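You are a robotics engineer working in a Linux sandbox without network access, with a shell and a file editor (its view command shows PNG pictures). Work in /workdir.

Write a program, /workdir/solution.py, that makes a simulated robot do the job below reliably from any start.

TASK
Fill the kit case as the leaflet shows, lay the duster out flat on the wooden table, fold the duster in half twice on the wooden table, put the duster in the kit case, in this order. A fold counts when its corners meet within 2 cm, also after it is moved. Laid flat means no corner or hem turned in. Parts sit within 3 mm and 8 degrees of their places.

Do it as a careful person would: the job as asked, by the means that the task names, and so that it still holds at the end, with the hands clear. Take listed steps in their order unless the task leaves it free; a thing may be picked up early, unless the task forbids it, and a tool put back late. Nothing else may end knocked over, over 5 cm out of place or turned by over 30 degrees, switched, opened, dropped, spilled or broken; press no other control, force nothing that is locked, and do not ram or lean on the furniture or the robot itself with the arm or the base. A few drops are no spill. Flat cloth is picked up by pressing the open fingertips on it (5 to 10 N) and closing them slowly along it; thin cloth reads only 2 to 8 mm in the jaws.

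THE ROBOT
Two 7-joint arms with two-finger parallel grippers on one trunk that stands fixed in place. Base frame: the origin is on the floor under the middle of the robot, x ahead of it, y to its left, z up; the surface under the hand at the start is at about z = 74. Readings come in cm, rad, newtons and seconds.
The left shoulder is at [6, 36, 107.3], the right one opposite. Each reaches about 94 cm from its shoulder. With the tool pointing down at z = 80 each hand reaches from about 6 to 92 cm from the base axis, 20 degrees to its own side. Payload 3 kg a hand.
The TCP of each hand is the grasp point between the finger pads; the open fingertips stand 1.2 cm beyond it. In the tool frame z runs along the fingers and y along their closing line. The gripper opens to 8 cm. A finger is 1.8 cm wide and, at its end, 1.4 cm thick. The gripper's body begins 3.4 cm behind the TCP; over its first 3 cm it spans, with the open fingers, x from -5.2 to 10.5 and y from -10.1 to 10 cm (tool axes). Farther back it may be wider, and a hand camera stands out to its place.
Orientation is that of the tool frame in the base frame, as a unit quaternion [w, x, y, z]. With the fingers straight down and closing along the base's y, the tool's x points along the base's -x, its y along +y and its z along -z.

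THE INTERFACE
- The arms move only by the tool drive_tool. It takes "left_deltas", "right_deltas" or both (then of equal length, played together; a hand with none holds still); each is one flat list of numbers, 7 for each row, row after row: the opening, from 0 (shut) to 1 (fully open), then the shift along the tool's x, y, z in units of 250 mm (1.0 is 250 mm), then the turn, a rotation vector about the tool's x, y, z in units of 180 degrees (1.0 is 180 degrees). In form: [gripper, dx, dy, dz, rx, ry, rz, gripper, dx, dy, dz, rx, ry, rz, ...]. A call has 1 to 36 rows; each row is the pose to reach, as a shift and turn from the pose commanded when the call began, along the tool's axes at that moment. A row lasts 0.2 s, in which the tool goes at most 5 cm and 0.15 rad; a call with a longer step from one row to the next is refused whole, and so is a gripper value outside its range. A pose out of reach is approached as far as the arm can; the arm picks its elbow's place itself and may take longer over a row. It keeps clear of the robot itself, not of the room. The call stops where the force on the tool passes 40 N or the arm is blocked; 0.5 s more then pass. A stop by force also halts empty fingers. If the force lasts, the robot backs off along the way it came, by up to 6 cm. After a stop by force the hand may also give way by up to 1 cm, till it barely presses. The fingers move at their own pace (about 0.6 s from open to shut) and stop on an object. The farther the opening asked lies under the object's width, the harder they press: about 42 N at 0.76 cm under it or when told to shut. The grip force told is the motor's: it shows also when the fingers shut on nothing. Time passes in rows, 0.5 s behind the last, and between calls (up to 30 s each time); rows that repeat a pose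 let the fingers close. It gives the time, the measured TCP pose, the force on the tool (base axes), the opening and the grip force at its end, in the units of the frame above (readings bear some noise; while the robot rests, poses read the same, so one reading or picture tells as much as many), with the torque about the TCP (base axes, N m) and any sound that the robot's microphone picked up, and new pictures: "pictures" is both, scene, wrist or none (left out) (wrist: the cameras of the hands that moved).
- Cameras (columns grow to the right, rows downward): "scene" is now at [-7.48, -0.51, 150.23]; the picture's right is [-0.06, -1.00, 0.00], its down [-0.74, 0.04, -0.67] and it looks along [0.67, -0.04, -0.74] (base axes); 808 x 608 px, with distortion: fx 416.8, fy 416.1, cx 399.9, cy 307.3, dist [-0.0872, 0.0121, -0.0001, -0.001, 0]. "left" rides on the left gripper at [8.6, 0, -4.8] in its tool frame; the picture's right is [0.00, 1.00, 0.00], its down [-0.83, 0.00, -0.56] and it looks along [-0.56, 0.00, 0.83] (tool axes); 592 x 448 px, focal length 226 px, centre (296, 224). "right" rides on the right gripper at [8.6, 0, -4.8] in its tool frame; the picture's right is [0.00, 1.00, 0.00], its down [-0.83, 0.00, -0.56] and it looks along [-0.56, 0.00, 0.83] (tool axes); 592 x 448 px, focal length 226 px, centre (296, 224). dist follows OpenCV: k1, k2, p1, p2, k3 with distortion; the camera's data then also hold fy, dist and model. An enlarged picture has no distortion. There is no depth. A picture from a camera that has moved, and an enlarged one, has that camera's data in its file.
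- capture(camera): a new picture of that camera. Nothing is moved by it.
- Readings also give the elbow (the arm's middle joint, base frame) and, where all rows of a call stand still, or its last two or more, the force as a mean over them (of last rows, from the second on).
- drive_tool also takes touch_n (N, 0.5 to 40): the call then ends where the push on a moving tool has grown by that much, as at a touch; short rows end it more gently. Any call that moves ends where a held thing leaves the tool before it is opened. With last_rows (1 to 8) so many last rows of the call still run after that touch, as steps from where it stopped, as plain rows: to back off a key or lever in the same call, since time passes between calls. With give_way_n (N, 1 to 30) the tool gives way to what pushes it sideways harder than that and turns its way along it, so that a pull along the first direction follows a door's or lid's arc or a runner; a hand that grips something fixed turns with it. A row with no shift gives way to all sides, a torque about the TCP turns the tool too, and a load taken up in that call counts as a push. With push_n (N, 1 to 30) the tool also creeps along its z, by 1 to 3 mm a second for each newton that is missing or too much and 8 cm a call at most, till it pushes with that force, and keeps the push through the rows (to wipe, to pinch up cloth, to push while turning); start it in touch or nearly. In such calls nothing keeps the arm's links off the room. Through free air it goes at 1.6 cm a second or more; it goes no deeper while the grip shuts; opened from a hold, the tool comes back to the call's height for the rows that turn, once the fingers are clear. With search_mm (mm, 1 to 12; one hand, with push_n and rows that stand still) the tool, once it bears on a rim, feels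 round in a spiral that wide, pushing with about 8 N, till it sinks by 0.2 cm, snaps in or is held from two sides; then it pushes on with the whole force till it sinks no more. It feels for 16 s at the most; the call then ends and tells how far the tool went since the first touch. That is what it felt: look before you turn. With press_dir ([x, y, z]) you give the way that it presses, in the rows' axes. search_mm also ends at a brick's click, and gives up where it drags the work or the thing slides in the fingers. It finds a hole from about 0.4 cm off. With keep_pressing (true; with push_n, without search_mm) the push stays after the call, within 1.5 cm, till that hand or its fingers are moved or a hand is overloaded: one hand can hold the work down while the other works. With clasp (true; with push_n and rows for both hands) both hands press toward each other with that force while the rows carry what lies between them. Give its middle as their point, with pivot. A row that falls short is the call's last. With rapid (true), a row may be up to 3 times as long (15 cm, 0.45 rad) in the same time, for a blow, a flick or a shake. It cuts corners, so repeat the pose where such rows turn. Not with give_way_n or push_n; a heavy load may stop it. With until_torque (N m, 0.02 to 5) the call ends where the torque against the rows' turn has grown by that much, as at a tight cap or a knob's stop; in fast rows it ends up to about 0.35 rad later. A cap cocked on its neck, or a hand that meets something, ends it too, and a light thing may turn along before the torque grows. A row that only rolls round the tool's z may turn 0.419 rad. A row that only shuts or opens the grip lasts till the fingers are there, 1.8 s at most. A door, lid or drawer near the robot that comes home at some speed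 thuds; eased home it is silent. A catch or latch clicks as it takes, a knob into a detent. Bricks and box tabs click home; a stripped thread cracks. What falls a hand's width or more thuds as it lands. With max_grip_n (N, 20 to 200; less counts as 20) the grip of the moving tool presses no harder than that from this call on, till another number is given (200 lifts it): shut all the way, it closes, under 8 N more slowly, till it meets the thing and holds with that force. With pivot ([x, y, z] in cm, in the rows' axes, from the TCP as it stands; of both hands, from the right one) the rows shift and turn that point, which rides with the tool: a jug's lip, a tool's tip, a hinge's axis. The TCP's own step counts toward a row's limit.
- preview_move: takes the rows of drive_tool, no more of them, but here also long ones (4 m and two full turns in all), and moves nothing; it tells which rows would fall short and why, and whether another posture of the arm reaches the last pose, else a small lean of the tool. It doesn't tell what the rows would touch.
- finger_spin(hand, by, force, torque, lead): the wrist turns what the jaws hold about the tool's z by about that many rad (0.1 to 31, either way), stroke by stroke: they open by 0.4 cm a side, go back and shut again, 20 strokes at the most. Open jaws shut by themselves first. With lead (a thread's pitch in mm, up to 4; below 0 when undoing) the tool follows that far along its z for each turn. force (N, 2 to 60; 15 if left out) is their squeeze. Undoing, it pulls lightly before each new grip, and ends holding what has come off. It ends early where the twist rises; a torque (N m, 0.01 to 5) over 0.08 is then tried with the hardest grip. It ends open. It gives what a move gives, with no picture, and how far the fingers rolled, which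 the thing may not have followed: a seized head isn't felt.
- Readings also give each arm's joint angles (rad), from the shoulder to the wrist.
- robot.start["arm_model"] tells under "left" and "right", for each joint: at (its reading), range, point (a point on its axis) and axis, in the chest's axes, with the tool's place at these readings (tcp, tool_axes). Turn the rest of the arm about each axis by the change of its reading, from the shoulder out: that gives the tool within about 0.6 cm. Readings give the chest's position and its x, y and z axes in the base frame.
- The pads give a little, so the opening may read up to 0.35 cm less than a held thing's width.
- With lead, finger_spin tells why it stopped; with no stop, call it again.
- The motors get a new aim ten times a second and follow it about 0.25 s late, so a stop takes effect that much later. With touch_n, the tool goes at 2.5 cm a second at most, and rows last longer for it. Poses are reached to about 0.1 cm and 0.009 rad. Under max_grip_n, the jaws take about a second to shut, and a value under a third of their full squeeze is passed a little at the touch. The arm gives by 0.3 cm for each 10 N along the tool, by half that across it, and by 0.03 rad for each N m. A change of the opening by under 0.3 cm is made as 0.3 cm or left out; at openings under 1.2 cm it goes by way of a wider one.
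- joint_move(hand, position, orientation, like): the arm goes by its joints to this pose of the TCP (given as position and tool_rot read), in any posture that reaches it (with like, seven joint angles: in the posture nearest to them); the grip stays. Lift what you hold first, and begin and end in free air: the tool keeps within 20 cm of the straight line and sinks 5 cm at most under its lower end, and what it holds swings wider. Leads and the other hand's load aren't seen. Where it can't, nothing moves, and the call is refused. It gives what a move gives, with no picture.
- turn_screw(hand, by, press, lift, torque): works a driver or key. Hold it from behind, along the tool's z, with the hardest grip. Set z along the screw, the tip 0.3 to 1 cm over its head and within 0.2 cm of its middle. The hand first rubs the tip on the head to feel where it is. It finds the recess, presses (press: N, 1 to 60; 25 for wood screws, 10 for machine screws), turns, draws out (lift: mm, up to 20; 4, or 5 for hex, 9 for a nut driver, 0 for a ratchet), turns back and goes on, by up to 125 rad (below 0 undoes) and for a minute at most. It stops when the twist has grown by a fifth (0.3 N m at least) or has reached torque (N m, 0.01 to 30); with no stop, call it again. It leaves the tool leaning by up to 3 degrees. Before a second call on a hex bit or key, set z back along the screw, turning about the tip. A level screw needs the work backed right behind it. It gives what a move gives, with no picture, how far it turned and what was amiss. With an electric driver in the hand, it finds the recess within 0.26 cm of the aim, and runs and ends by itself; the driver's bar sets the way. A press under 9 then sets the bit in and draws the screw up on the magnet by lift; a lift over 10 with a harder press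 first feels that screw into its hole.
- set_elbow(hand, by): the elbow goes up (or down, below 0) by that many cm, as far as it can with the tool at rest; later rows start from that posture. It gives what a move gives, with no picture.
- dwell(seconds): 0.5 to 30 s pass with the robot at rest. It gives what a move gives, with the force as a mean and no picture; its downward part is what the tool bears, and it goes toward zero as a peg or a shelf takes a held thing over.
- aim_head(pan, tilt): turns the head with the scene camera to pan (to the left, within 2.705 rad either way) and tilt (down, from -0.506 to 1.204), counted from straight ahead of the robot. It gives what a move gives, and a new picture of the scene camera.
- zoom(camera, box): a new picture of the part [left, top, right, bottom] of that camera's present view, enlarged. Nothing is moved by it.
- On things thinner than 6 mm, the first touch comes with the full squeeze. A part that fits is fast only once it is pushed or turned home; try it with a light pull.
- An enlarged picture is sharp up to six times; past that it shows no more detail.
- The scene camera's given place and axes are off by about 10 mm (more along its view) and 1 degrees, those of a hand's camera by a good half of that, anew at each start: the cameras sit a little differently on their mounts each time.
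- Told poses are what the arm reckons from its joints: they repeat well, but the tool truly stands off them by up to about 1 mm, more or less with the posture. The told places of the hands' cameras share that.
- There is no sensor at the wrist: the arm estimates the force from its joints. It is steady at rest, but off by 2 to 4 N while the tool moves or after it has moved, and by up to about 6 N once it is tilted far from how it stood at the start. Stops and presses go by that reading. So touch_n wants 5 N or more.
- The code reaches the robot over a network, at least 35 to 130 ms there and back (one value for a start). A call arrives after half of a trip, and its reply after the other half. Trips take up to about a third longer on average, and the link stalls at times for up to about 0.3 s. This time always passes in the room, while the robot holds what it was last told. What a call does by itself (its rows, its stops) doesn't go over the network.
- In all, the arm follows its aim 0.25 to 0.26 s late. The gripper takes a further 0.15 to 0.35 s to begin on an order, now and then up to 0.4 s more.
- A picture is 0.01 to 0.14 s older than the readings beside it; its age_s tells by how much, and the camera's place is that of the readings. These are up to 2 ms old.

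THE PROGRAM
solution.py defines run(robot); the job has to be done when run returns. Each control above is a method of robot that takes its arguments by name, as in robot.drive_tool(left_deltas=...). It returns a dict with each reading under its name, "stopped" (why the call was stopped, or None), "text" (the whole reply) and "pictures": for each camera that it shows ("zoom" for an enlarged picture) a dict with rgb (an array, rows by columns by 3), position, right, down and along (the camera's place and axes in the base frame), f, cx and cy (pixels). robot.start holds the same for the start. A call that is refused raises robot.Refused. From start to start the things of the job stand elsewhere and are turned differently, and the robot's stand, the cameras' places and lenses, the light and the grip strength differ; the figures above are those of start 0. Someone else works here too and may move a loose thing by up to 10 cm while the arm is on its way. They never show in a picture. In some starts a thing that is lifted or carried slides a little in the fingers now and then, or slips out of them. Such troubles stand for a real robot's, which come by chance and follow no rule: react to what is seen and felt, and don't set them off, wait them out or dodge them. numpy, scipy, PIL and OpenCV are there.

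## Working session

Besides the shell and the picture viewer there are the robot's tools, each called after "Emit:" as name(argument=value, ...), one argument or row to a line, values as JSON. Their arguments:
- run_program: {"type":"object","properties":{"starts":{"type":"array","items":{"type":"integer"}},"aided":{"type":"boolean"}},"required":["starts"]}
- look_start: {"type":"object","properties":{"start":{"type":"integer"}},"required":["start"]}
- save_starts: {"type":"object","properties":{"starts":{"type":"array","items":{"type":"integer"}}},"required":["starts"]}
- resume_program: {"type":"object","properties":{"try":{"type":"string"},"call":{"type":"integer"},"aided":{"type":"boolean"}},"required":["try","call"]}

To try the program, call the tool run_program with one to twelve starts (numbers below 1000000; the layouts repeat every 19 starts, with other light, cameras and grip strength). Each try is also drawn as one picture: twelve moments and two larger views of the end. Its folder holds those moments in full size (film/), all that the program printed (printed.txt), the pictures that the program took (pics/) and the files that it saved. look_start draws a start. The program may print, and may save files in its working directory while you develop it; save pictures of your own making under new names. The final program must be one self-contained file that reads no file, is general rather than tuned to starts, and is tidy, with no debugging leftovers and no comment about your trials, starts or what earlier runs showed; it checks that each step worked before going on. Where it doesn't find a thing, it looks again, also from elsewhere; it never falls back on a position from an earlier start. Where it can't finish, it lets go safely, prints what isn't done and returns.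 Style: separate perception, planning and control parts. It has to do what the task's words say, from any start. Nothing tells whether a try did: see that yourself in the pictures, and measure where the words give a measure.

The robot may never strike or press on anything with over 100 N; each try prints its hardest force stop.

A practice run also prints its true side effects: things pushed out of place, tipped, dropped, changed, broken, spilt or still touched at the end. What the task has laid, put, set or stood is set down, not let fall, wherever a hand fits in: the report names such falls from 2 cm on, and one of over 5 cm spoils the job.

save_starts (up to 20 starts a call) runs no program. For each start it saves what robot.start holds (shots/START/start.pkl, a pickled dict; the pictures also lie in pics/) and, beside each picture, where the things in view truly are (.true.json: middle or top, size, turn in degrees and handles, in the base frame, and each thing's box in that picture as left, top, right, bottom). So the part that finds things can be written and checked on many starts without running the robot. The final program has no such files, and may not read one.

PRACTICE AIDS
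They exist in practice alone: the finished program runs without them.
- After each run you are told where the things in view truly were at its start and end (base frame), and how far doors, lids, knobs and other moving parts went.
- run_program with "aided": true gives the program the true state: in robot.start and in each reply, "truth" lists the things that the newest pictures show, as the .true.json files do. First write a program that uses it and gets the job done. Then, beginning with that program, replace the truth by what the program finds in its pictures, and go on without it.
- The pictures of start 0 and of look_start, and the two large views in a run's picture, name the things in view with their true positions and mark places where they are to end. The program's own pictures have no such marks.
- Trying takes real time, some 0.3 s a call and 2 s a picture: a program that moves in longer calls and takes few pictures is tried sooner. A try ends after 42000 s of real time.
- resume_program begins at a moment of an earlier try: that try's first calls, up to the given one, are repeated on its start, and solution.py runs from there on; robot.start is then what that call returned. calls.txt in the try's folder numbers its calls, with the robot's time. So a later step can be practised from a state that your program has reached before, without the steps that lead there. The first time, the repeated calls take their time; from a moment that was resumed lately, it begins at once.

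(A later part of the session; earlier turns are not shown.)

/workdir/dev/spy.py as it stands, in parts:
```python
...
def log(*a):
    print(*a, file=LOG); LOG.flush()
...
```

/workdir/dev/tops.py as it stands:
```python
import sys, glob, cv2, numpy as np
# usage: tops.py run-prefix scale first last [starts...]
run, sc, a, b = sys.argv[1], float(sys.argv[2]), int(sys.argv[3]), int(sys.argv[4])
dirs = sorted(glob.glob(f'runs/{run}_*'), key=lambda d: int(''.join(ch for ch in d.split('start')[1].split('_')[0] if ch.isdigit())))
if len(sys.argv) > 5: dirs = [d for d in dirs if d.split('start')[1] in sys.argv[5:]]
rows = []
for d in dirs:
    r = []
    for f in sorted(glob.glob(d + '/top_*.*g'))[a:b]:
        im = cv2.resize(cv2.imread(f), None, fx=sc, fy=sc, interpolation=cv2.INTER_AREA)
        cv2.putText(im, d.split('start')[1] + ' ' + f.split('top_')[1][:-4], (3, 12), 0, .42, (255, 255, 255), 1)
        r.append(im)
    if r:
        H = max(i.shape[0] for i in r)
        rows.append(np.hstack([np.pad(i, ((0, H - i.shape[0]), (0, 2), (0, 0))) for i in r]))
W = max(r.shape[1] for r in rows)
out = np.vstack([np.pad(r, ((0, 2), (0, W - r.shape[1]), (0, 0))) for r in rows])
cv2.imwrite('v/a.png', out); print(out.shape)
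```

Emit:
run_program(
  starts=[0,1,2,3,4,5,6,7,8,15,17,18],
  aided=true,
)

```text
start 0: the program ran to its end; ended at 524 s after 237 calls; force stops 0; side effects: none; picture: runs/011_start0/film.png
truly, at the start (base frame, cm): contact fluid bottle middle [50.6, -56.9, 78.3], turned -3.0 degrees; swab tube middle [69.2, -50.6, 78.3], turned 2.0 degrees; polish tin middle [42.2, -56.1, 76.8], turned 97.0 degrees; dust brush middle [64.4, -53.1, 77.8], turned -86.0 degrees; cleaning cartridge middle [83.7, -44.5, 77.3], turned -151.0 degrees; duster middle [63.3, 26.4, 76.1], its own corners [[58.1, 19.7, 74.2], [51.3, 28.1, 74.8], [67.1, 22.5, 79.4], [64.8, 20.5, 74.1]], 21% lying open; wooden table top [70.0, -6.5, 74.0], turned 90.0 degrees; kit case top [50.7, -34.0, 74.4], turned 90.0 degrees; leaflet middle [87.5, -15.6, 87.3], turned -93.0 degrees; kit case middle [55.0, -34.0, 76.0], turned -90.0 degrees
truly, at the end (base frame, cm): contact fluid bottle middle [50.6, -56.9, 78.3], turned -3.0 degrees; swab tube middle [69.2, -50.6, 78.3], turned 2.0 degrees; polish tin middle [42.2, -56.1, 76.8], turned 97.0 degrees; dust brush middle [64.4, -53.1, 77.8], turned -86.0 degrees; cleaning cartridge middle [83.7, -44.5, 77.3], turned -151.0 degrees; duster middle [52.6, -34.1, 76.1], its own corners [[57.3, -36.6, 74.5], [49.9, -40.3, 74.5], [46.9, -32.0, 75.7], [47.3, -44.4, 76.4]], 26% lying open; wooden table top [70.0, -6.5, 74.0], turned 90.0 degrees; kit case top [50.7, -34.0, 74.4], turned 90.0 degrees; kit case middle [55.0, -34.0, 76.0], turned -90.0 degrees

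start 1: the program crashed; ended at 562 s after 249 calls; force stops 0; side effects: none; picture: runs/011_start1/film.png
truly, at the start (base frame, cm): contact fluid bottle middle [61.5, -61.2, 78.3], turned -57.0 degrees; swab tube middle [52.5, -67.8, 78.3], turned -130.0 degrees; polish tin middle [45.0, -66.7, 76.8], turned 165.0 degrees; dust brush middle [52.0, -62.2, 77.8], turned -112.0 degrees; cleaning cartridge middle [63.4, -66.7, 77.3], turned -12.0 degrees; duster middle [62.5, 19.4, 76.2], its own corners [[62.4, 13.8, 74.1], [51.6, 16.0, 74.1], [65.2, 17.0, 79.5], [71.6, 14.5, 74.1]], 21% lying open; wooden table top [70.0, -16.5, 74.0], turned 90.0 degrees; kit case top [50.7, -44.0, 74.4], turned 90.0 degrees
truly, at the end (base frame, cm): contact fluid bottle middle [61.5, -61.2, 78.3], turned -57.0 degrees; swab tube middle [52.5, -67.8, 78.3], turned -130.0 degrees; polish tin middle [45.0, -66.7, 76.8], turned 165.0 degrees; dust brush middle [52.0, -62.2, 77.8], turned -112.0 degrees; cleaning cartridge middle [63.4, -66.7, 77.3], turned -12.0 degrees; duster middle [48.7, 14.8, 75.4], its own corners [[48.2, 9.4, 74.1], [49.3, -4.3, 74.7], [57.7, 9.1, 76.7], [46.6, 25.3, 74.1]], 38% lying open; wooden table top [70.0, -16.5, 74.0], turned 90.0 degrees; kit case top [50.7, -44.0, 74.4], turned 90.0 degrees; grey supply plug middle [56.0, 50.9, 74.6], turned -180.0 degrees; grey supply plug middle [66.0, 48.9, 74.6], turned -180.0 degrees; white phono plug middle [61.0, 60.0, 74.6], turned -180.0 degrees; red phono plug middle [51.0, 64.0, 74.6], turned -180.0 degrees; yellow phono plug middle [71.0, 63.0, 74.6], turned -180.0 degrees; kit case middle [55.0, -44.0, 76.0], turned -90.0 degrees
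Traceback (most recent call last):
  File "solution.py", line 1284, in run
    sheet = w.lay_flat()
  File "solution.py", line 1185, in lay_flat
    raise Unfinished("the duster won't lie flat")
<run_path>.Unfinished: the duster won't lie flat

start 2: the program crashed; ended at 519 s after 217 calls; force stops 1, the hardest at 65 N; side effects: none; picture: runs/011_start2/film.png
truly, at the start (base frame, cm): contact fluid bottle middle [45.0, -57.0, 78.3], turned -132.0 degrees; swab tube middle [70.4, -60.9, 78.3], turned -67.0 degrees; polish tin middle [76.8, -51.9, 76.8], turned -117.0 degrees; dust brush middle [58.1, -61.4, 77.8], turned -55.0 degrees; cleaning cartridge middle [45.8, -64.0, 77.3], turned -150.0 degrees; duster middle [53.9, 13.9, 76.3], its own corners [[52.9, 7.3, 74.1], [42.3, 11.8, 74.1], [56.3, 11.0, 80.0], [65.8, 10.7, 74.1]], 21% lying open; wooden table top [65.0, -11.5, 74.0], turned 90.0 degrees; kit case top [45.7, -39.0, 74.4], turned 90.0 degrees; leaflet middle [78.6, -15.1, 87.3], turned -84.0 degrees; kit case middle [50.0, -39.0, 76.0], turned -90.0 degrees
truly, at the end (base frame, cm): contact fluid bottle middle [45.0, -57.0, 78.3], turned -132.0 degrees; swab tube middle [70.4, -60.9, 78.3], turned -67.0 degrees; polish tin middle [76.8, -51.9, 76.8], turned -117.0 degrees; dust brush middle [58.1, -61.4, 77.8], turned -55.0 degrees; cleaning cartridge middle [45.8, -64.0, 77.3], turned -150.0 degrees; duster middle [44.0, 17.7, 74.9], its own corners [[46.8, 10.9, 75.4], [44.6, 0.2, 74.1], [44.2, 8.7, 74.1], [45.0, 30.8, 75.7]], 47% lying open; wooden table top [65.0, -11.5, 74.0], turned 90.0 degrees; kit case top [45.7, -39.0, 74.4], turned 90.0 degrees; grey supply plug middle [51.0, 55.9, 74.6],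 turned -180.0 degrees; grey supply plug middle [61.0, 53.9, 74.6], turned -180.0 degrees; white phono plug middle [56.0, 65.0, 74.6], turned -180.0 degrees; red phono plug middle [46.0, 69.0, 74.6], turned -180.0 degrees; kit case middle [50.0, -39.0, 76.0], turned -90.0 degrees; yellow phono plug middle [66.0, 68.0, 74.6], turned -180.0 degrees
Traceback (most recent call last):
  File "solution.py", line 1284, in run
    sheet = w.lay_flat()
  File "solution.py", line 1185, in lay_flat
    raise Unfinished("the duster won't lie flat")
<run_path>.Unfinished: the duster won't lie flat

start 3: the program ran to its end; ended at 562 s after 237 calls; force stops 0; side effects: none; picture: runs/011_start3/film.png
truly, at the start (base frame, cm): contact fluid bottle middle [63.5, -51.5, 78.3], turned -150.0 degrees; swab tube middle [58.4, -43.5, 78.3], turned -45.0 degrees; polish tin middle [91.9, -31.8, 76.8], turned -74.0 degrees; dust brush middle [57.1, -49.9, 77.8], turned -62.0 degrees; cleaning cartridge middle [48.5, -53.0, 77.3], turned 149.0 degrees; duster middle [61.0, 26.1, 76.1], its own corners [[58.7, 19.7, 74.1], [49.6, 27.2, 74.1], [65.3, 23.2, 79.4], [67.6, 18.2, 74.1]], 22% lying open; wooden table top [75.0, -1.5, 74.0], turned 90.0 degrees; kit case top [55.7, -29.0, 74.4], turned 90.0 degrees; kit case middle [60.0, -29.0, 76.0], turned -90.0 degrees
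truly, at the end (base frame, cm): contact fluid bottle middle [63.5, -51.5, 78.3], turned -150.0 degrees; swab tube middle [58.4, -43.5, 78.3], turned -45.0 degrees; polish tin middle [91.9, -31.8, 76.8], turned -74.0 degrees; dust brush middle [57.1, -49.9, 77.8], turned -62.0 degrees; cleaning cartridge middle [48.5, -53.0, 77.3], turned 149.0 degrees; duster middle [51.3, 8.9, 74.5], its own corners [[62.0, 20.3, 74.1], [60.3, 23.8, 74.3], [54.2, -8.6, 74.1], [54.9, -6.3, 75.5]], 46% lying open; wooden table top [75.0, -1.5, 74.0], turned 90.0 degrees; kit case top [55.7, -29.0, 74.4], turned 90.0 degrees; leaflet middle [91.2, -0.5, 87.3], turned -102.0 degrees; kit case middle [60.0, -29.0, 76.0], turned -90.0 degrees

start 4: the program crashed; ended at 530 s after 215 calls; force stops 2, the hardest at 56 N; side effects: none; picture: runs/011_start4/film.png
truly, at the start (base frame, cm): contact fluid bottle middle [46.1, -61.3, 78.3], turned -86.0 degrees; swab tube middle [65.8, -58.1, 78.3], turned 113.0 degrees; polish tin middle [38.8, -61.4, 76.8], turned 128.0 degrees; dust brush middle [46.2, -54.9, 77.8], turned -90.0 degrees; cleaning cartridge middle [74.5, -60.2, 77.3], turned 81.0 degrees; duster middle [58.6, 15.0, 75.9], its own corners [[55.3, 8.7, 74.1], [46.8, 16.4, 74.7], [61.1, 11.7, 78.4], [67.6, 7.0, 74.5]], 22% lying open; wooden table top [65.0, -11.5, 74.0], turned 90.0 degrees; kit case top [45.7, -39.0, 74.4], turned 90.0 degrees; leaflet middle [77.6, -9.7, 87.3], turned -90.0 degrees; kit case middle [50.0, -39.0, 76.0], turned -90.0 degrees
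truly, at the end (base frame, cm): contact fluid bottle middle [46.1, -61.3, 78.3], turned -86.0 degrees; swab tube middle [65.8, -58.1, 78.3], turned 113.0 degrees; polish tin middle [38.8, -61.4, 76.8], turned 128.0 degrees; dust brush middle [46.2, -54.9, 77.8], turned -90.0 degrees; cleaning cartridge middle [74.5, -60.2, 77.3], turned 81.0 degrees; duster middle [35.9, 0.4, 74.7], its own corners [[49.2, 1.0, 74.1], [34.1, 14.5, 74.6], [51.0, -0.6, 74.1], [31.0, -15.7, 74.7]], 44% lying open; wooden table top [65.0, -11.5, 74.0], turned 90.0 degrees; kit case top [45.7, -39.0, 74.4], turned 90.0 degrees; kit case middle [50.0, -39.0, 76.0], turned -90.0 degrees; grey supply plug middle [51.0, 55.9, 74.6], turned -180.0 degrees
Traceback (most recent call last):
  File "solution.py", line 1284, in run
    sheet = w.lay_flat()
  File "solution.py", line 1185, in lay_flat
    raise Unfinished("the duster won't lie flat")
<run_path>.Unfinished: the duster won't lie flat

start 5: the program crashed; ended at 523 s after 228 calls; force stops 0; side effects: none; picture: runs/011_start5/film.png
truly, at the start (base frame, cm): contact fluid bottle middle [42.9, -75.0, 78.3], turned 29.0 degrees; swab tube middle [37.5, -67.2, 78.3], turned -101.0 degrees; polish tin middle [79.7, -67.6, 76.8], turned -94.0 degrees; dust brush middle [48.9, -69.4, 77.8], turned -101.0 degrees; cleaning cartridge middle [69.4, -71.5, 77.3], turned -70.0 degrees; duster middle [59.5, 15.6, 76.4], its own corners [[56.2, 10.4, 74.1], [48.2, 18.0, 74.1], [62.5, 12.9, 80.1], [63.0, 8.5, 74.1]], 20% lying open; wooden table top [65.0, -21.5, 74.0], turned 90.0 degrees; kit case top [45.7, -49.0, 74.4], turned 90.0 degrees
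truly, at the end (base frame, cm): contact fluid bottle middle [42.9, -75.0, 78.3], turned 29.0 degrees; swab tube middle [37.5, -67.2, 78.3], turned -101.0 degrees; dust brush middle [48.9, -69.4, 77.8], turned -101.0 degrees; cleaning cartridge middle [69.4, -71.5, 77.3], turned -70.0 degrees; duster middle [39.4, 1.5, 75.3], its own corners [[40.1, -16.6, 74.1], [49.3, -6.1, 74.1], [36.4, 19.5, 74.1], [36.9, 9.1, 74.1]], 34% lying open; wooden table top [65.0, -21.5, 74.0], turned 90.0 degrees; kit case top [45.7, -49.0, 74.4], turned 90.0 degrees; grey supply plug middle [51.0, 45.9, 74.6], turned -180.0 degrees; grey supply plug middle [61.0, 43.9, 74.6], turned -180.0 degrees; kit case middle [50.0, -49.0, 76.0], turned -90.0 degrees
Traceback (most recent call last):
  File "solution.py", line 1284, in run
    sheet = w.lay_flat()
  File "solution.py", line 1185, in lay_flat
    raise Unfinished("the duster won't lie flat")
<run_path>.Unfinished: the duster won't lie flat

start 6: the program ran to its end; ended at 396 s after 177 calls; force stops 0; side effects: none; picture: runs/011_start6/film.png
truly, at the start (base frame, cm): contact fluid bottle middle [81.4, -53.9, 78.3], turned -150.0 degrees; swab tube middle [53.0, -52.8, 78.3], turned 63.0 degrees; polish tin middle [65.0, -51.5, 76.8], turned -90.0 degrees; dust brush middle [59.9, -44.9, 77.8], turned -106.0 degrees; cleaning cartridge middle [81.2, -42.0, 77.3], turned 61.0 degrees; duster middle [69.0, 32.7, 76.3], its own corners [[65.5, 28.8, 74.4], [56.9, 30.0, 74.6], [72.0, 30.8, 79.5], [80.8, 29.2, 74.1]], 22% lying open; wooden table top [75.0, -1.5, 74.0], turned 90.0 degrees; kit case top [55.7, -29.0, 74.4], turned 90.0 degrees; kit case middle [60.0, -29.0, 76.0], turned -90.0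 degrees; leaflet middle [92.5, -11.2, 87.3], turned -92.0 degrees
truly, at the end (base frame, cm): contact fluid bottle middle [81.4, -53.9, 78.3], turned -150.0 degrees; swab tube middle [53.0, -52.8, 78.3], turned 63.0 degrees; polish tin middle [65.0, -51.5, 76.8], turned -90.0 degrees; dust brush middle [59.9, -44.9, 77.8], turned -106.0 degrees; cleaning cartridge middle [81.2, -42.0, 77.3], turned 61.0 degrees; duster middle [52.8, 8.7, 74.4], its own corners [[60.5, -7.1, 74.1], [60.7, -4.9, 74.2], [61.7, 21.8, 74.2], [61.6, 23.9, 74.9]], 46% lying open; wooden table top [75.0, -1.5, 74.0], turned 90.0 degrees; kit case top [55.7, -29.0, 74.4], turned 90.0 degrees; kit case middle [60.0, -29.0, 76.0], turned -90.0 degrees

start 7: the program ran to its end; ended at 509 s after 214 calls; force stops 0; side effects: none; picture: runs/011_start7/film.png
truly, at the start (base frame, cm): contact fluid bottle middle [87.7, -38.9, 78.3], turned 146.0 degrees; swab tube middle [84.2, -49.2, 78.3], turned 1.0 degrees; polish tin middle [84.4, -56.4, 76.8], turned 124.0 degrees; dust brush middle [65.5, -50.1, 77.8], turned -85.0 degrees; cleaning cartridge middle [68.4, -58.9, 77.3], turned -150.0 degrees; duster middle [76.7, 29.7, 76.1], its own corners [[73.7, 25.4, 74.1], [65.5, 32.1, 74.1], [76.0, 27.1, 79.3], [83.0, 18.0, 74.1]], 24% lying open; wooden table top [80.0, -6.5, 74.0], turned 90.0 degrees; kit case top [60.7, -34.0, 74.4], turned 90.0 degrees; kit case middle [65.0, -34.0, 76.0], turned -90.0 degrees
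truly, at the end (base frame, cm): contact fluid bottle middle [87.7, -38.9, 78.3], turned 146.0 degrees; swab tube middle [84.2, -49.2, 78.3], turned 1.0 degrees; polish tin middle [84.4, -56.4, 76.8], turned 124.0 degrees; dust brush middle [65.5, -50.1, 77.8], turned -85.0 degrees; cleaning cartridge middle [68.4, -58.9, 77.3], turned -150.0 degrees; duster middle [61.5, -33.3, 75.5], its own corners [[68.7, -36.3, 74.6], [65.2, -36.4, 74.6], [67.9, -42.7, 74.5], [67.7, -40.9, 75.3]], 25% lying open; wooden table top [80.0, -6.5, 74.0], turned 90.0 degrees; kit case top [60.7, -34.0, 74.4], turned 90.0 degrees; kit case middle [65.0, -34.0, 76.0], turned -90.0 degrees

start 8: the program crashed; ended at 552 s after 231 calls; force stops 2, the hardest at 51 N; side effects: none; picture: runs/011_start8/film.png
truly, at the start (base frame, cm): contact fluid bottle middle [61.4, -52.0, 78.3], turned 59.0 degrees; swab tube middle [69.1, -49.1, 78.3], turned -98.0 degrees; polish tin middle [75.4, -35.1, 76.8], turned -173.0 degrees; dust brush middle [47.6, -47.9, 77.8], turned -123.0 degrees; cleaning cartridge middle [37.8, -46.7, 77.3], turned -95.0 degrees; duster middle [61.7, 25.6, 76.2], its own corners [[57.2, 21.5, 74.1], [50.8, 31.9, 74.1], [62.4, 22.9, 78.6], [67.3, 16.1, 74.1]], 23% lying open; wooden table top [65.0, -1.5, 74.0], turned 90.0 degrees; kit case top [45.7, -29.0, 74.4], turned 90.0 degrees; kit case middle [50.0, -29.0, 76.0], turned -90.0 degrees; leaflet middle [82.7, -3.2, 87.3], turned -85.0 degrees
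truly, at the end (base frame, cm): contact fluid bottle middle [61.4, -52.0, 78.3], turned 59.0 degrees; swab tube middle [69.1, -49.1, 78.3], turned -98.0 degrees; polish tin middle [75.4, -35.1, 76.8], turned -173.0 degrees; dust brush middle [47.6, -47.9, 77.8], turned -123.0 degrees; cleaning cartridge middle [37.8, -46.7, 77.3], turned -95.0 degrees; duster middle [33.8, 9.4, 74.7], its own corners [[46.9, 3.1, 74.4], [29.2, 18.8, 71.8], [43.5, 12.9, 74.2], [28.8, -1.4, 74.7]], 34% lying open; kit case top [45.7, -29.0, 74.4], turned 90.0 degrees; kit case middle [50.0, -29.0, 76.0], turned -90.0 degrees
Traceback (most recent call last):
  File "solution.py", line 1284, in run
    sheet = w.lay_flat()
  File "solution.py", line 1185, in lay_flat
    raise Unfinished("the duster won't lie flat")
<run_path>.Unfinished: the duster won't lie flat

start 15: the program crashed; ended at 568 s after 234 calls; force stops 0; side effects: none; picture: runs/011_start15/film.png
truly, at the start (base frame, cm): contact fluid bottle middle [69.9, -41.8, 78.3], turned 125.0 degrees; swab tube middle [64.2, -39.6, 78.3], turned 54.0 degrees; polish tin middle [51.5, -57.0, 76.8], turned -15.0 degrees; dust brush middle [43.1, -51.0, 77.8], turned -65.0 degrees; cleaning cartridge middle [33.4, -51.1, 77.3], turned -24.0 degrees; duster middle [54.4, 27.2, 76.1], its own corners [[51.0, 23.1, 74.1], [42.4, 29.6, 74.1], [59.0, 24.9, 78.6], [62.6, 19.3, 74.1]], 23% lying open; wooden table top [60.0, -6.5, 74.0], turned 90.0 degrees; kit case top [40.7, -34.0, 74.4], turned 90.0 degrees; leaflet middle [75.6, -5.7, 87.3], turned -80.0 degrees; kit case middle [45.0, -34.0, 76.0], turned -90.0 degrees
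truly, at the end (base frame, cm): contact fluid bottle middle [69.9, -41.8, 78.3], turned 125.0 degrees; swab tube middle [64.2, -39.6, 78.3], turned 54.0 degrees; polish tin middle [51.5, -57.0, 76.8], turned -15.0 degrees; dust brush middle [43.1, -51.0, 77.8], turned -65.0 degrees; cleaning cartridge middle [33.4, -51.1, 77.3], turned -24.0 degrees; duster middle [37.7, 17.0, 75.1], its own corners [[38.6, 34.8, 75.2], [39.7, 5.4, 76.5], [35.9, -2.3, 74.1], [35.8, 19.1, 74.1]], 30% lying open; wooden table top [60.0, -6.5, 74.0], turned 90.0 degrees; kit case top [40.7, -34.0, 74.4], turned 90.0 degrees; grey supply plug middle [46.0, 60.9, 74.6], turned -180.0 degrees; grey supply plug middle [56.0, 58.9, 74.6], turned -180.0 degrees; white phono plug middle [51.0, 70.0, 74.6], turned -180.0 degrees; kit case middle [45.0, -34.0, 76.0], turned -90.0 degrees; red phono plug middle [41.0, 74.0, 74.6], turned -180.0 degrees
Traceback (most recent call last):
  File "solution.py", line 1284, in run
    sheet = w.lay_flat()
  File "solution.py", line 1185, in lay_flat
    raise Unfinished("the duster won't lie flat")
<run_path>.Unfinished: the duster won't lie flat

start 17: the program ran to its end; ended at 643 s after 277 calls; force stops 3, the hardest at 64 N; side effects: none; picture: runs/011_start17/film.png
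truly, at the start (base frame, cm): contact fluid bottle middle [73.6, -58.9, 78.3], turned -154.0 degrees; swab tube middle [33.0, -59.4, 78.3], turned 47.0 degrees; polish tin middle [33.5, -68.2, 76.8], turned 140.0 degrees; dust brush middle [49.1, -58.5, 77.8], turned -70.0 degrees; cleaning cartridge middle [65.1, -61.2, 77.3], turned -3.0 degrees; duster middle [48.2, 10.9, 76.3], its own corners [[45.2, 5.5, 74.1], [37.6, 14.9, 74.1], [50.2, 7.6, 79.2], [53.1, 1.0, 74.5]], 20% lying open; wooden table top [60.0, -16.5, 74.0], turned 90.0 degrees; kit case top [40.7, -44.0, 74.4], turned 90.0 degrees; kit case middle [45.0, -44.0, 76.0], turned -90.0 degrees; leaflet middle [78.8, -23.6, 87.3], turned -99.0 degrees
truly, at the end (base frame, cm): contact fluid bottle middle [73.6, -58.9, 78.3], turned -154.0 degrees; swab tube middle [33.0, -59.4, 78.3], turned 47.0 degrees; polish tin middle [33.5, -68.2, 76.8], turned 140.0 degrees; dust brush middle [49.1, -58.5, 77.8], turned -70.0 degrees; cleaning cartridge middle [65.1, -61.2, 77.3], turned -3.0 degrees; duster middle [41.3, -45.0, 76.1], its own corners [[32.6, -40.8, 74.5], [45.5, -38.8, 74.5], [47.6, -52.9, 74.5], [37.7, -50.6, 78.7]], 20% lying open; wooden table top [60.0, -16.5, 74.0], turned 90.0 degrees; kit case top [40.7, -44.0, 74.4], turned 90.0 degrees; kit case middle [45.0, -44.0, 76.0], turned -90.0 degrees; grey supply plug middle [46.0, 50.9, 74.6], turned -180.0 degrees; grey supply plug middle [56.0, 48.9, 74.6], turned -180.0 degrees; red phono plug middle [41.0, 64.0, 74.6], turned -180.0 degrees; white phono plug middle [51.0, 60.0, 74.6], turned -180.0 degrees

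start 18: the program ran to its end; ended at 432 s after 186 calls; force stops 0; side effects: none; picture: runs/011_start18/film.png
truly, at the start (base frame, cm): contact fluid bottle middle [49.8, -52.6, 78.3], turned 2.0 degrees; swab tube middle [55.3, -47.7, 78.3], turned -1.0 degrees; polish tin middle [65.5, -45.5, 76.8], turned -148.0 degrees; dust brush middle [71.5, -51.6, 77.8], turned -113.0 degrees; cleaning cartridge middle [43.4, -51.3, 77.3], turned 74.0 degrees; duster middle [71.9, 35.1, 76.4], its own corners [[70.0, 30.2, 74.4], [61.2, 33.1, 74.1], [71.1, 33.9, 79.6], [83.7, 32.9, 74.1]], 21% lying open; wooden table top [75.0, -1.5, 74.0], turned 90.0 degrees; kit case top [55.7, -29.0, 74.4], turned 90.0 degrees; kit case middle [60.0, -29.0, 76.0], turned -90.0 degrees
truly, at the end (base frame, cm): contact fluid bottle middle [49.8, -52.6, 78.3], turned 2.0 degrees; swab tube middle [55.3, -47.7, 78.3], turned -1.0 degrees; polish tin middle [65.5, -45.5, 76.8], turned -148.0 degrees; dust brush middle [71.5, -51.6, 77.8], turned -113.0 degrees; cleaning cartridge middle [43.4, -51.3, 77.3], turned 74.0 degrees; duster middle [55.0, 18.0, 74.4], its own corners [[62.1, 9.6, 74.7], [62.0, 9.5, 74.9], [63.2, 10.6, 74.1], [62.1, 9.2, 74.7]], 26% lying open; wooden table top [75.0, -1.5, 74.0], turned 90.0 degrees; kit case top [55.7, -29.0, 74.4], turned 90.0 degrees; kit case middle [60.0, -29.0, 76.0], turned -90.0 degrees
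```

```bash
cd /workdir && cat > dev/brief.py <<'E'
import sys,glob,re
run=sys.argv[1]
for d in sorted(glob.glob(f'runs/{run}_*'),key=lambda d:int(d.split('start')[1].split('_')[0])):
    out=[]
    for l in open(d+'/log.txt'):
        if l.startswith('LOOK'):
            m=re.search(r'area (\d+) short (\S+)',l); out.append(f"[{m[1]}"+(f"/{m[2]}" if int(m[1])>950 else '')+"]")
        elif l.startswith('PINCH'):
            w=re.findall(r"'(l|r)\w+': ([\d.]+)",l); out.append(l.split()[1][0]+':'+','.join(a+b.lstrip('0') for a,b in w))
        elif l.startswith('LAY'):
            m=re.search(r'\((\S+), \S+\) (\d+) (\w)\w+ (\w)',l); out.append(f"<{m[1]} {m[2]} {m[3]}{m[4]}>" if 'True (' in l else '')
        elif 'STOP' in l and 'touch_n' not in l: out.append('!'+l.split('STOP')[1].split(':')[1][:45].strip()+'!')
        elif l.split() and l.split()[0] in ('FOLD1','FOLD2','TWO','SCOOP','UNDONE'): out.append('\n    '+l.strip())
    print(d.split('start')[1],' '.join(o for o in out if o))
E
python3 dev/brief.py 011 | sed 's/np.float64//g'; grep -c set_elbow runs/011_*/log.txt | tr '\n' ' '; grep -h set_elbow runs/011_start18/log.txt | head -5
```

```text
0 [211] d:l.4 [493] a:l.38,r.2 [354] <4.6 10 FF> h:l.34,r.38 [438] <5.6 10 TF> h:l.38,r.18 [900] <5.1 10 TT> !the arm was blocked (forearm on the other ar! h:l.23,r.24 [887] <5.1 10 TT> h:l.29,r.45 [868] <5.1 10 FT> h:l5.08,r5.05 [869] d:l4.99 [868] <4.6 4 TF> h:l.26,r.24 [1053/1.3] <5.1 4 TT> h:l.24,r.29 [1055/1.4] f:l.0,r.26 f:l.24 [546] 
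    FOLD1 [33.3 33.8  0.5  0.6 33.2 33.7] f:r.21 
    TWO 0 8.3 5.0 9 10 0.21 
    UNDONE [30.5 32.1  1.6  1.6 31.8 33.4] !the held thing left the tool; the commanded! f:r.34 
    TWO 1 8.3 6.5 15 4 0.34 
    UNDONE [31.3 32.7  0.7  1.4 31.8 33.2] f:r.0 
    TWO 2 8.3 6.5 5 10 0.0 
    UNDONE [31.3 32.6  0.7  1.3 31.8 33.1] f:r.94 
    TWO 3 8.3 6.5 9 4 0.94 [273] 
    FOLD2 8.3 6.5 wipe 1 [ 5.8 14.2 13.3 13.8  9.6 23.1] c:r.2 [278] 
    SCOOP 0 2.5 9 0 0.2 0.18 [ 5.9 15.4 19.6 12.  15.4 23.5] c:r.23 [338] 
    SCOOP 1 2.5 9 0 0.23 0.23 [ 8.4 14.7 17.1  6.8  8.8  6.3] c:r.26 [275] 
    SCOOP 2 2.5 5 6 0.26 0.26 [ 8.3 11.4 12.7  8.8  4.9 12.4]
1 [207] d:l.59 [293] a:l.44,r.48 [259] <5.1 4 FF> h:l.48,r.41 [254] d:l.33 [336] a:l.26,r.33 [464] <5.1 10 FT> h:l.0,r.26 h:l.0 h:l.18 [1079/0.7] <5.6 10 TT> h:l.26,r.26 [1039/1.1] <4.6 10 TT> h:l.22,r.3 [1079/1.1] <5.1 4 FT> h:l.3,r.26 [1018/1.9] <5.6 10 TT> h:l.22,r.3 [873] <4.6 10 TF> h:l.26,r.22 [883] <5.6 10 TT> !the arm was blocked (hand on the other arm);! h:l.26,r.33 !the arm was blocked (arm near the other arm)! [719] d:l.48 [345] a:l.41,r.44 [339] <5.1 4 FT> h:l.0,r.41 h:l.0 h:l.0 [336] d:l.0 d:l.15
2 [211] d:l.58 [383] a:l.71,r.2 [380] <4.6 4 FF> h:l.71,r.0 h:r.27 [411] d:l.31 [307] a:l.37,r.24 [563] <4.6 4 TF> h:l.41,r.27 !the force on the tool passed its limit at 65! [303] d:l.41 [469] a:l.34,r.2 [464] d:l.61 [401] a:l.61,r.24 [391] <4.6 4 FF> h:l.51,r.31 [447] <4.6 10 TF> h:l.51,r.2 [872] <4.6 4 TF> h:l4.56,r4.59 [874] <5.1 4 TF> h:l5.07,r5.07 [873] <4.6 4 FF> h:l.24,r.0 h:r.27 [811] d:l.37
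3 [216] d:l.5 [340] a:l.35,r.48 [262] <4.6 10 FF> h:l.74,r.25 [301] d:l.65 [335] a:l.48,r.32 [581] <5.1 10 FT> h:l.3,r.68 [806] <5.6 10 TF> h:l.29,r.24 [799] <4.6 10 FT> h:l.29,r.28 [901] <4.6 10 TT> h:l.23,r.36 [713] <5.6 10 TF> h:l.37,r.41 [858] <4.6 4 FT> h:l.25,r.0 h:r.16 [1007/3.3] f:l.28,r1.3 [533] 
    FOLD1 [ 1.8 34.  32.9 32.6 31.5  1.2] f:r.29 
    TWO 0 4.0 6.5 5 4 0.29 
    UNDONE [ 0.5 33.5 32.2 33.3 32.   1.4] f:r.25 
    TWO 1 6.0 5.0 9 10 0.25 
    UNDONE [ 0.8 32.2 30.8 32.8 31.4  1.5] f:r.34 
    TWO 2 4.0 8.0 15 10 0.34 
    UNDONE [ 0.9 31.2 29.6 31.8 30.2  1.6] f:r.41 
    TWO 3 8.3 8.0 15 4 0.41 
    UNDONE [ 1.2 30.7 29.  31.6 29.8  1.7] f:r.34 
    TWO 4 6.0 6.5 9 4 0.34 
    UNDONE [ 1.4 31.1 29.2 32.3 30.3  2. ] f:r.34 
    TWO 5 6.0 6.5 15 4 0.34 
    UNDONE [ 2.1 31.6 29.1 33.3 30.8  2.5] f:r.36 
    TWO 6 6.0 5.0 5 4 0.36 
    UNDONE [ 2.4 29.8 27.4 31.7 29.3  2.4] f:r.31 
    TWO 7 8.3 5.0 5 10 0.31 
    UNDONE [ 3.9 29.9 27.5 33.  30.6  2.4]
4 [231] d:l.46 [373] a:l.43,r.29 [356] d:l.32 [453] a:l.35,r.32 [571] <4.6 10 FT> !the force on the tool passed its limit at 56! h:l.2,r.2 [734] <5.1 10 TT> h:l5.1,r5.1 [731] <5.6 4 TT> h:l5.57,r5.57 [731] <4.6 10 TF> h:l.29,r.38 [822] <4.6 10 FT> h:l.26,r.32 [974/2.2] <5.6 4 TT> <5.1 10 TF> h:l.23,r.35 [968/3.2] <5.1 4 TT> h:l.26,r.29 [871] <4.6 10 TT> !the force on the tool passed its limit at 48! h:l.0,r.38 h:l.26 [629] <5.6 10 TF> h:l.64,r.75 [745] d:l.23 [343] a:l.58,r.23 [402] <5.1 4 FF> h:l.49,r.41
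5 [201] d:l.44 [381] a:l.3,r.36 [559] <5.6 4 TF> h:l.4,r.25 [735] d:l.29 [346] a:l.32,r.32 [411] <5.6 4 TF> h:l.25,r.36 [711] d:l1.03 [388] a:l.32,r.36 [449] <5.6 10 FF> h:l.51,r.25 [637] <5.6 10 FF> !the arm was blocked (forearm on the other ar! h:l.29,r.25 !the arm was blocked (forearm on the other ar! !the arm was blocked (forearm on the other ar! [649] <5.6 10 FF> h:l5.6,r5.57 [649] <5.6 10 FF> h:l.61,r.21 [491] d:l.53 [347] a:l.44,r.32 [427] d:l.29 [367] a:l.47,r.32
6 [231] d:l.38 [358] a:l.45,r.26 [570] <5.6 4 TF> h:l.35,r.26 [1015/1.8] <5.1 10 TF> h:l.22,r.26 [896] <5.1 10 FT> h:l.0,r.29 h:l.22 [1080/0.8] <5.6 10 TT> h:l.26,r.26 [1086/0.6] f:l.29,r.29 [545] 
    FOLD1 [ 0.5 33.1 33.7 32.8 33.4  0.7] f:r.29 
    TWO 0 6.0 6.5 9 10 0.29 
    UNDONE [ 1.  32.  33.6 31.  32.6  1.6] f:r.32 
    TWO 1 4.0 8.0 9 10 0.32 
    UNDONE [ 1.3 29.5 31.1 28.2 29.8  1.6] !the held thing left the tool; the commanded! f:r.32 
    TWO 2 2.0 6.5 9 4 0.32 
    UNDONE [ 1.7 30.4 32.1 28.7 30.4  1.7] f:r.32 
    TWO 3 8.3 6.5 15 10 0.32 
    UNDONE [ 1.8 30.7 32.5 28.9 30.7  1.8] f:r.32 
    TWO 4 6.0 6.5 9 10 0.32 
    UNDONE [ 2.  30.2 32.2 28.2 30.2  2. ] f:r.29 
    TWO 5 6.0 5.0 15 4 0.29 
    UNDONE [ 2.2 30.3 32.3 28.1 30.1  2. ] f:r.29 
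    TWO 6 4.0 5.0 9 4 0.29 
    UNDONE [ 2.1 30.3 32.3 28.2 30.2  2. ] f:r.29 
    TWO 7 2.0 5.0 9 10 0.29 
    UNDONE [ 2.2 28.9 31.  26.7 28.8  2.1]
7 [244] d:l.35 [369] a:l.37,r.4 [469] d:l.81 [299] a:l.48,r.37 [486] <5.1 4 TF> h:l.26,r.26 [894] <4.6 10 TT> h:l.62,r.24 [950] <5.1 10 TT> h:l.37,r.24 [1076/0.8] <4.6 4 TT> h:l.0,r.26 [1071/1.0] <4.6 10 FT> h:l.2,r.29 [1083/0.6] f:l.29,r.24 [544] 
    FOLD1 [ 0.6 34.  32.8 33.4 32.2  1.2] f:r.37 
    TWO 0 4.0 6.5 15 10 0.37 
    UNDONE [ 0.6 32.7 31.6 32.1 31.   1.2] f:r1.1 
    TWO 1 4.0 6.5 15 10 1.1 
    UNDONE [ 0.6 32.8 31.7 32.2 31.1  1.2] f:r.46 
    TWO 2 8.3 6.5 9 10 0.46 [286] 
    FOLD2 8.3 6.5 wipe 0 [4.2 6.5 5.1 3.8 1.7 2.1] c:r.31 [280] 
    SCOOP 0 3.5 5 0 0.31 0.31 [3.8 5.9 4.5 5.3 3.4 1.9] c:r.37 [269] 
    SCOOP 1 2.5 5 6 0.37 0.37 [3.4 9.4 7.9 6.7 5.1 1.6] c:r.33 [265] 
    SCOOP 2 3.5 5 6 0.33 0.33 [3.5 6.4 4.7 6.9 5.1 1.8]
8 [235] d:l.38 [375] a:l.45,r1.18 [458] <5.6 10 FT> h:l.29,r.38 [763] <4.6 4 TT> !the force on the tool passed its limit at 48! h:l.51,r.22 [909] <5.6 10 TF> h:l.26,r.26 [840] <4.6 4 FT> h:l.26,r.29 [1062/0.7] <5.6 10 TT> !the force on the tool passed its limit at 51! h:l.26,r.32 [1085/0.5] <4.6 10 TT> h:l.29,r.29 [165] d:l.22 [503] a:l.38,r.35 [492] d:l.42 [298] a:l.61,r.26 [309] d:l.7 [300] a:l.48,r.42 [389] <4.6 4 FF> h:l.35,r.35 !the arm was blocked (forearm on the other ar! [248] d:l4.96
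15 [229] d:l.32 [326] a:l.49,r.19 [414] <5.1 10 FT> h:l.22,r.27 [904] <4.6 4 TT> h:l.27,r.24 [1086/0.5] <5.6 10 TT> h:l.24,r.27 [91] d:l.19 [326] a:l.38,r.35 [361] d:l.24 [268] a:l.41,r.38 [378] <5.1 10 TF> h:l.68,r.27 [199] d:l.0 d:l.0 d:l.27 [215] d:l.27 [423] a:l.7,r.32 [404] d:l.27 [342] a:l.35,r.27 [374] d:l.38
17 [209] d:l.59 [317] a:l.73,r.39 [301] d:l.78 [286] a:l.64,r.53 [406] <5.6 10 FF> h:l.62,r.39 [275] !the force on the tool passed its limit at 64! d:l5.01 [441] <5.6 4 FF> h:l.28,r.34 [794] <5.1 4 FT> h:l5.1,r5.07 [795] <4.6 10 FT> h:l4.59,r4.59 [796] <5.1 10 TF> h:l.28,r.28 [897] <5.6 10 FT> h:l.25,r.28 [1070/1.0] f:l.25,r.0 f:r.25 [541] 
    FOLD1 [32.9 33.3  0.4  0.5 32.5 32.9] f:r.22 
    TWO 0 6.0 5.0 15 10 0.22 
    UNDONE [32.7 31.9  1.3  0.8 31.5 30.7] f:r.31 
    TWO 1 2.0 6.5 9 10 0.31 
    UNDONE [31.4 30.4  1.3  1.  30.1 29.1] !the force on the tool passed its limit at 54! f:r.34 
    TWO 2 2.0 6.5 15 10 0.34 
    UNDONE [32.1 31.   1.8  1.1 30.4 29.3] f:r.31 
    TWO 3 8.3 8.0 15 10 0.31 
    UNDONE [33.5 31.8  2.3  1.7 31.3 29.7] f:r.31 
    TWO 4 6.0 6.5 9 10 0.31 
    UNDONE [30.2 28.3  2.4  1.9 27.9 26.1] !the force on the tool passed its limit at 52! f:r.39 
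    TWO 5 2.0 8.0 15 4 0.39 
    UNDONE [29.4 27.8  2.3  1.9 27.2 25.5] f:r.34 
    TWO 6 8.3 8.0 9 10 0.34 
    UNDONE [24.8 22.8  2.2  2.2 22.6 20.6] f:r.64 
    TWO 7 6.0 5.0 15 10 0.64 [308] 
    FOLD2 6.0 5.0 wipe 1 [10.4 11.   3.5  0.9  9.6 10. ] c:r.25 [280] 
    SCOOP 0 2.5 5 0 0.25 0.25 [ 8.  10.8  4.7  3.4  8.3  9.8] c:r.22 [232] 
    SCOOP 1 2.5 9 0 0.22 0.22 [8.  9.4 3.5 4.8 9.8 9.4] c:r.28 [167] 
    SCOOP 2 3.5 9 0 0.28 0.25 [13.1 19.3 11.  14.3 14.1 10.2]
18 [218] d:l.49 [335] a:l1.27,r.46 [697] <4.6 4 FT> !the arm was blocked (arm near the other arm)! h:l.24,r.35 !the arm was blocked (arm near the other arm)! [934] <4.6 4 FT> h:l.3,r.27 [960/3.4] <5.1 4 TF> h:l.41,r.27 [873] <5.6 4 TT> h:l.27,r.27 [1074/0.7] <4.6 4 TT> h:l.27,r.27 [1040/2.9] <4.6 10 TT> <5.1 10 FT> h:l.3,r.27 [1088/0.6] f:l.27,r.27 [548] 
    FOLD1 [ 0.6 33.1 33.  33.6 33.5  0.3] f:r.46 
    TWO 0 2.0 5.0 5 4 0.46 
    UNDONE [ 0.5 33.  32.9 33.5 33.4  0.2] f:r.46 
    TWO 1 8.3 8.0 5 10 0.46 
    UNDONE [ 0.6 32.6 32.6 33.1 33.1  0.1] f:r.49 
    TWO 2 6.0 8.0 15 10 0.49 [280] 
    FOLD2 6.0 8.0 wipe 1 [0.1 1.5 0.4 1.6 0.3 1.8] c:r4.21 
    SCOOP 3.5 9 6 missed [280] c:r4.19 
    SCOOP 3.5 9 6 missed [280] c:r3.16 
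    SCOOP 2.5 9 6 missed [280]
runs/011_start0/log.txt:10 runs/011_start1/log.txt:8 runs/011_start15/log.txt:11 runs/011_start17/log.txt:17 runs/011_start18/log.txt:2 runs/011_start2/log.txt:11 runs/011_start3/log.txt:5 runs/011_start4/log.txt:9 runs/011_start5/log.txt:15 runs/011_start6/log.txt:2 runs/011_start7/log.txt:2 runs/011_start8/log.txt:15    #27 t=31.0 set_elbow right -8 
   #73 t=151.3 set_elbow right -2 
```

```bash
cd /workdir && python3 dev/tops.py 011 0.33 1 13 1 2 4 5 8 15
```

```text
(834, 1668, 3)
```

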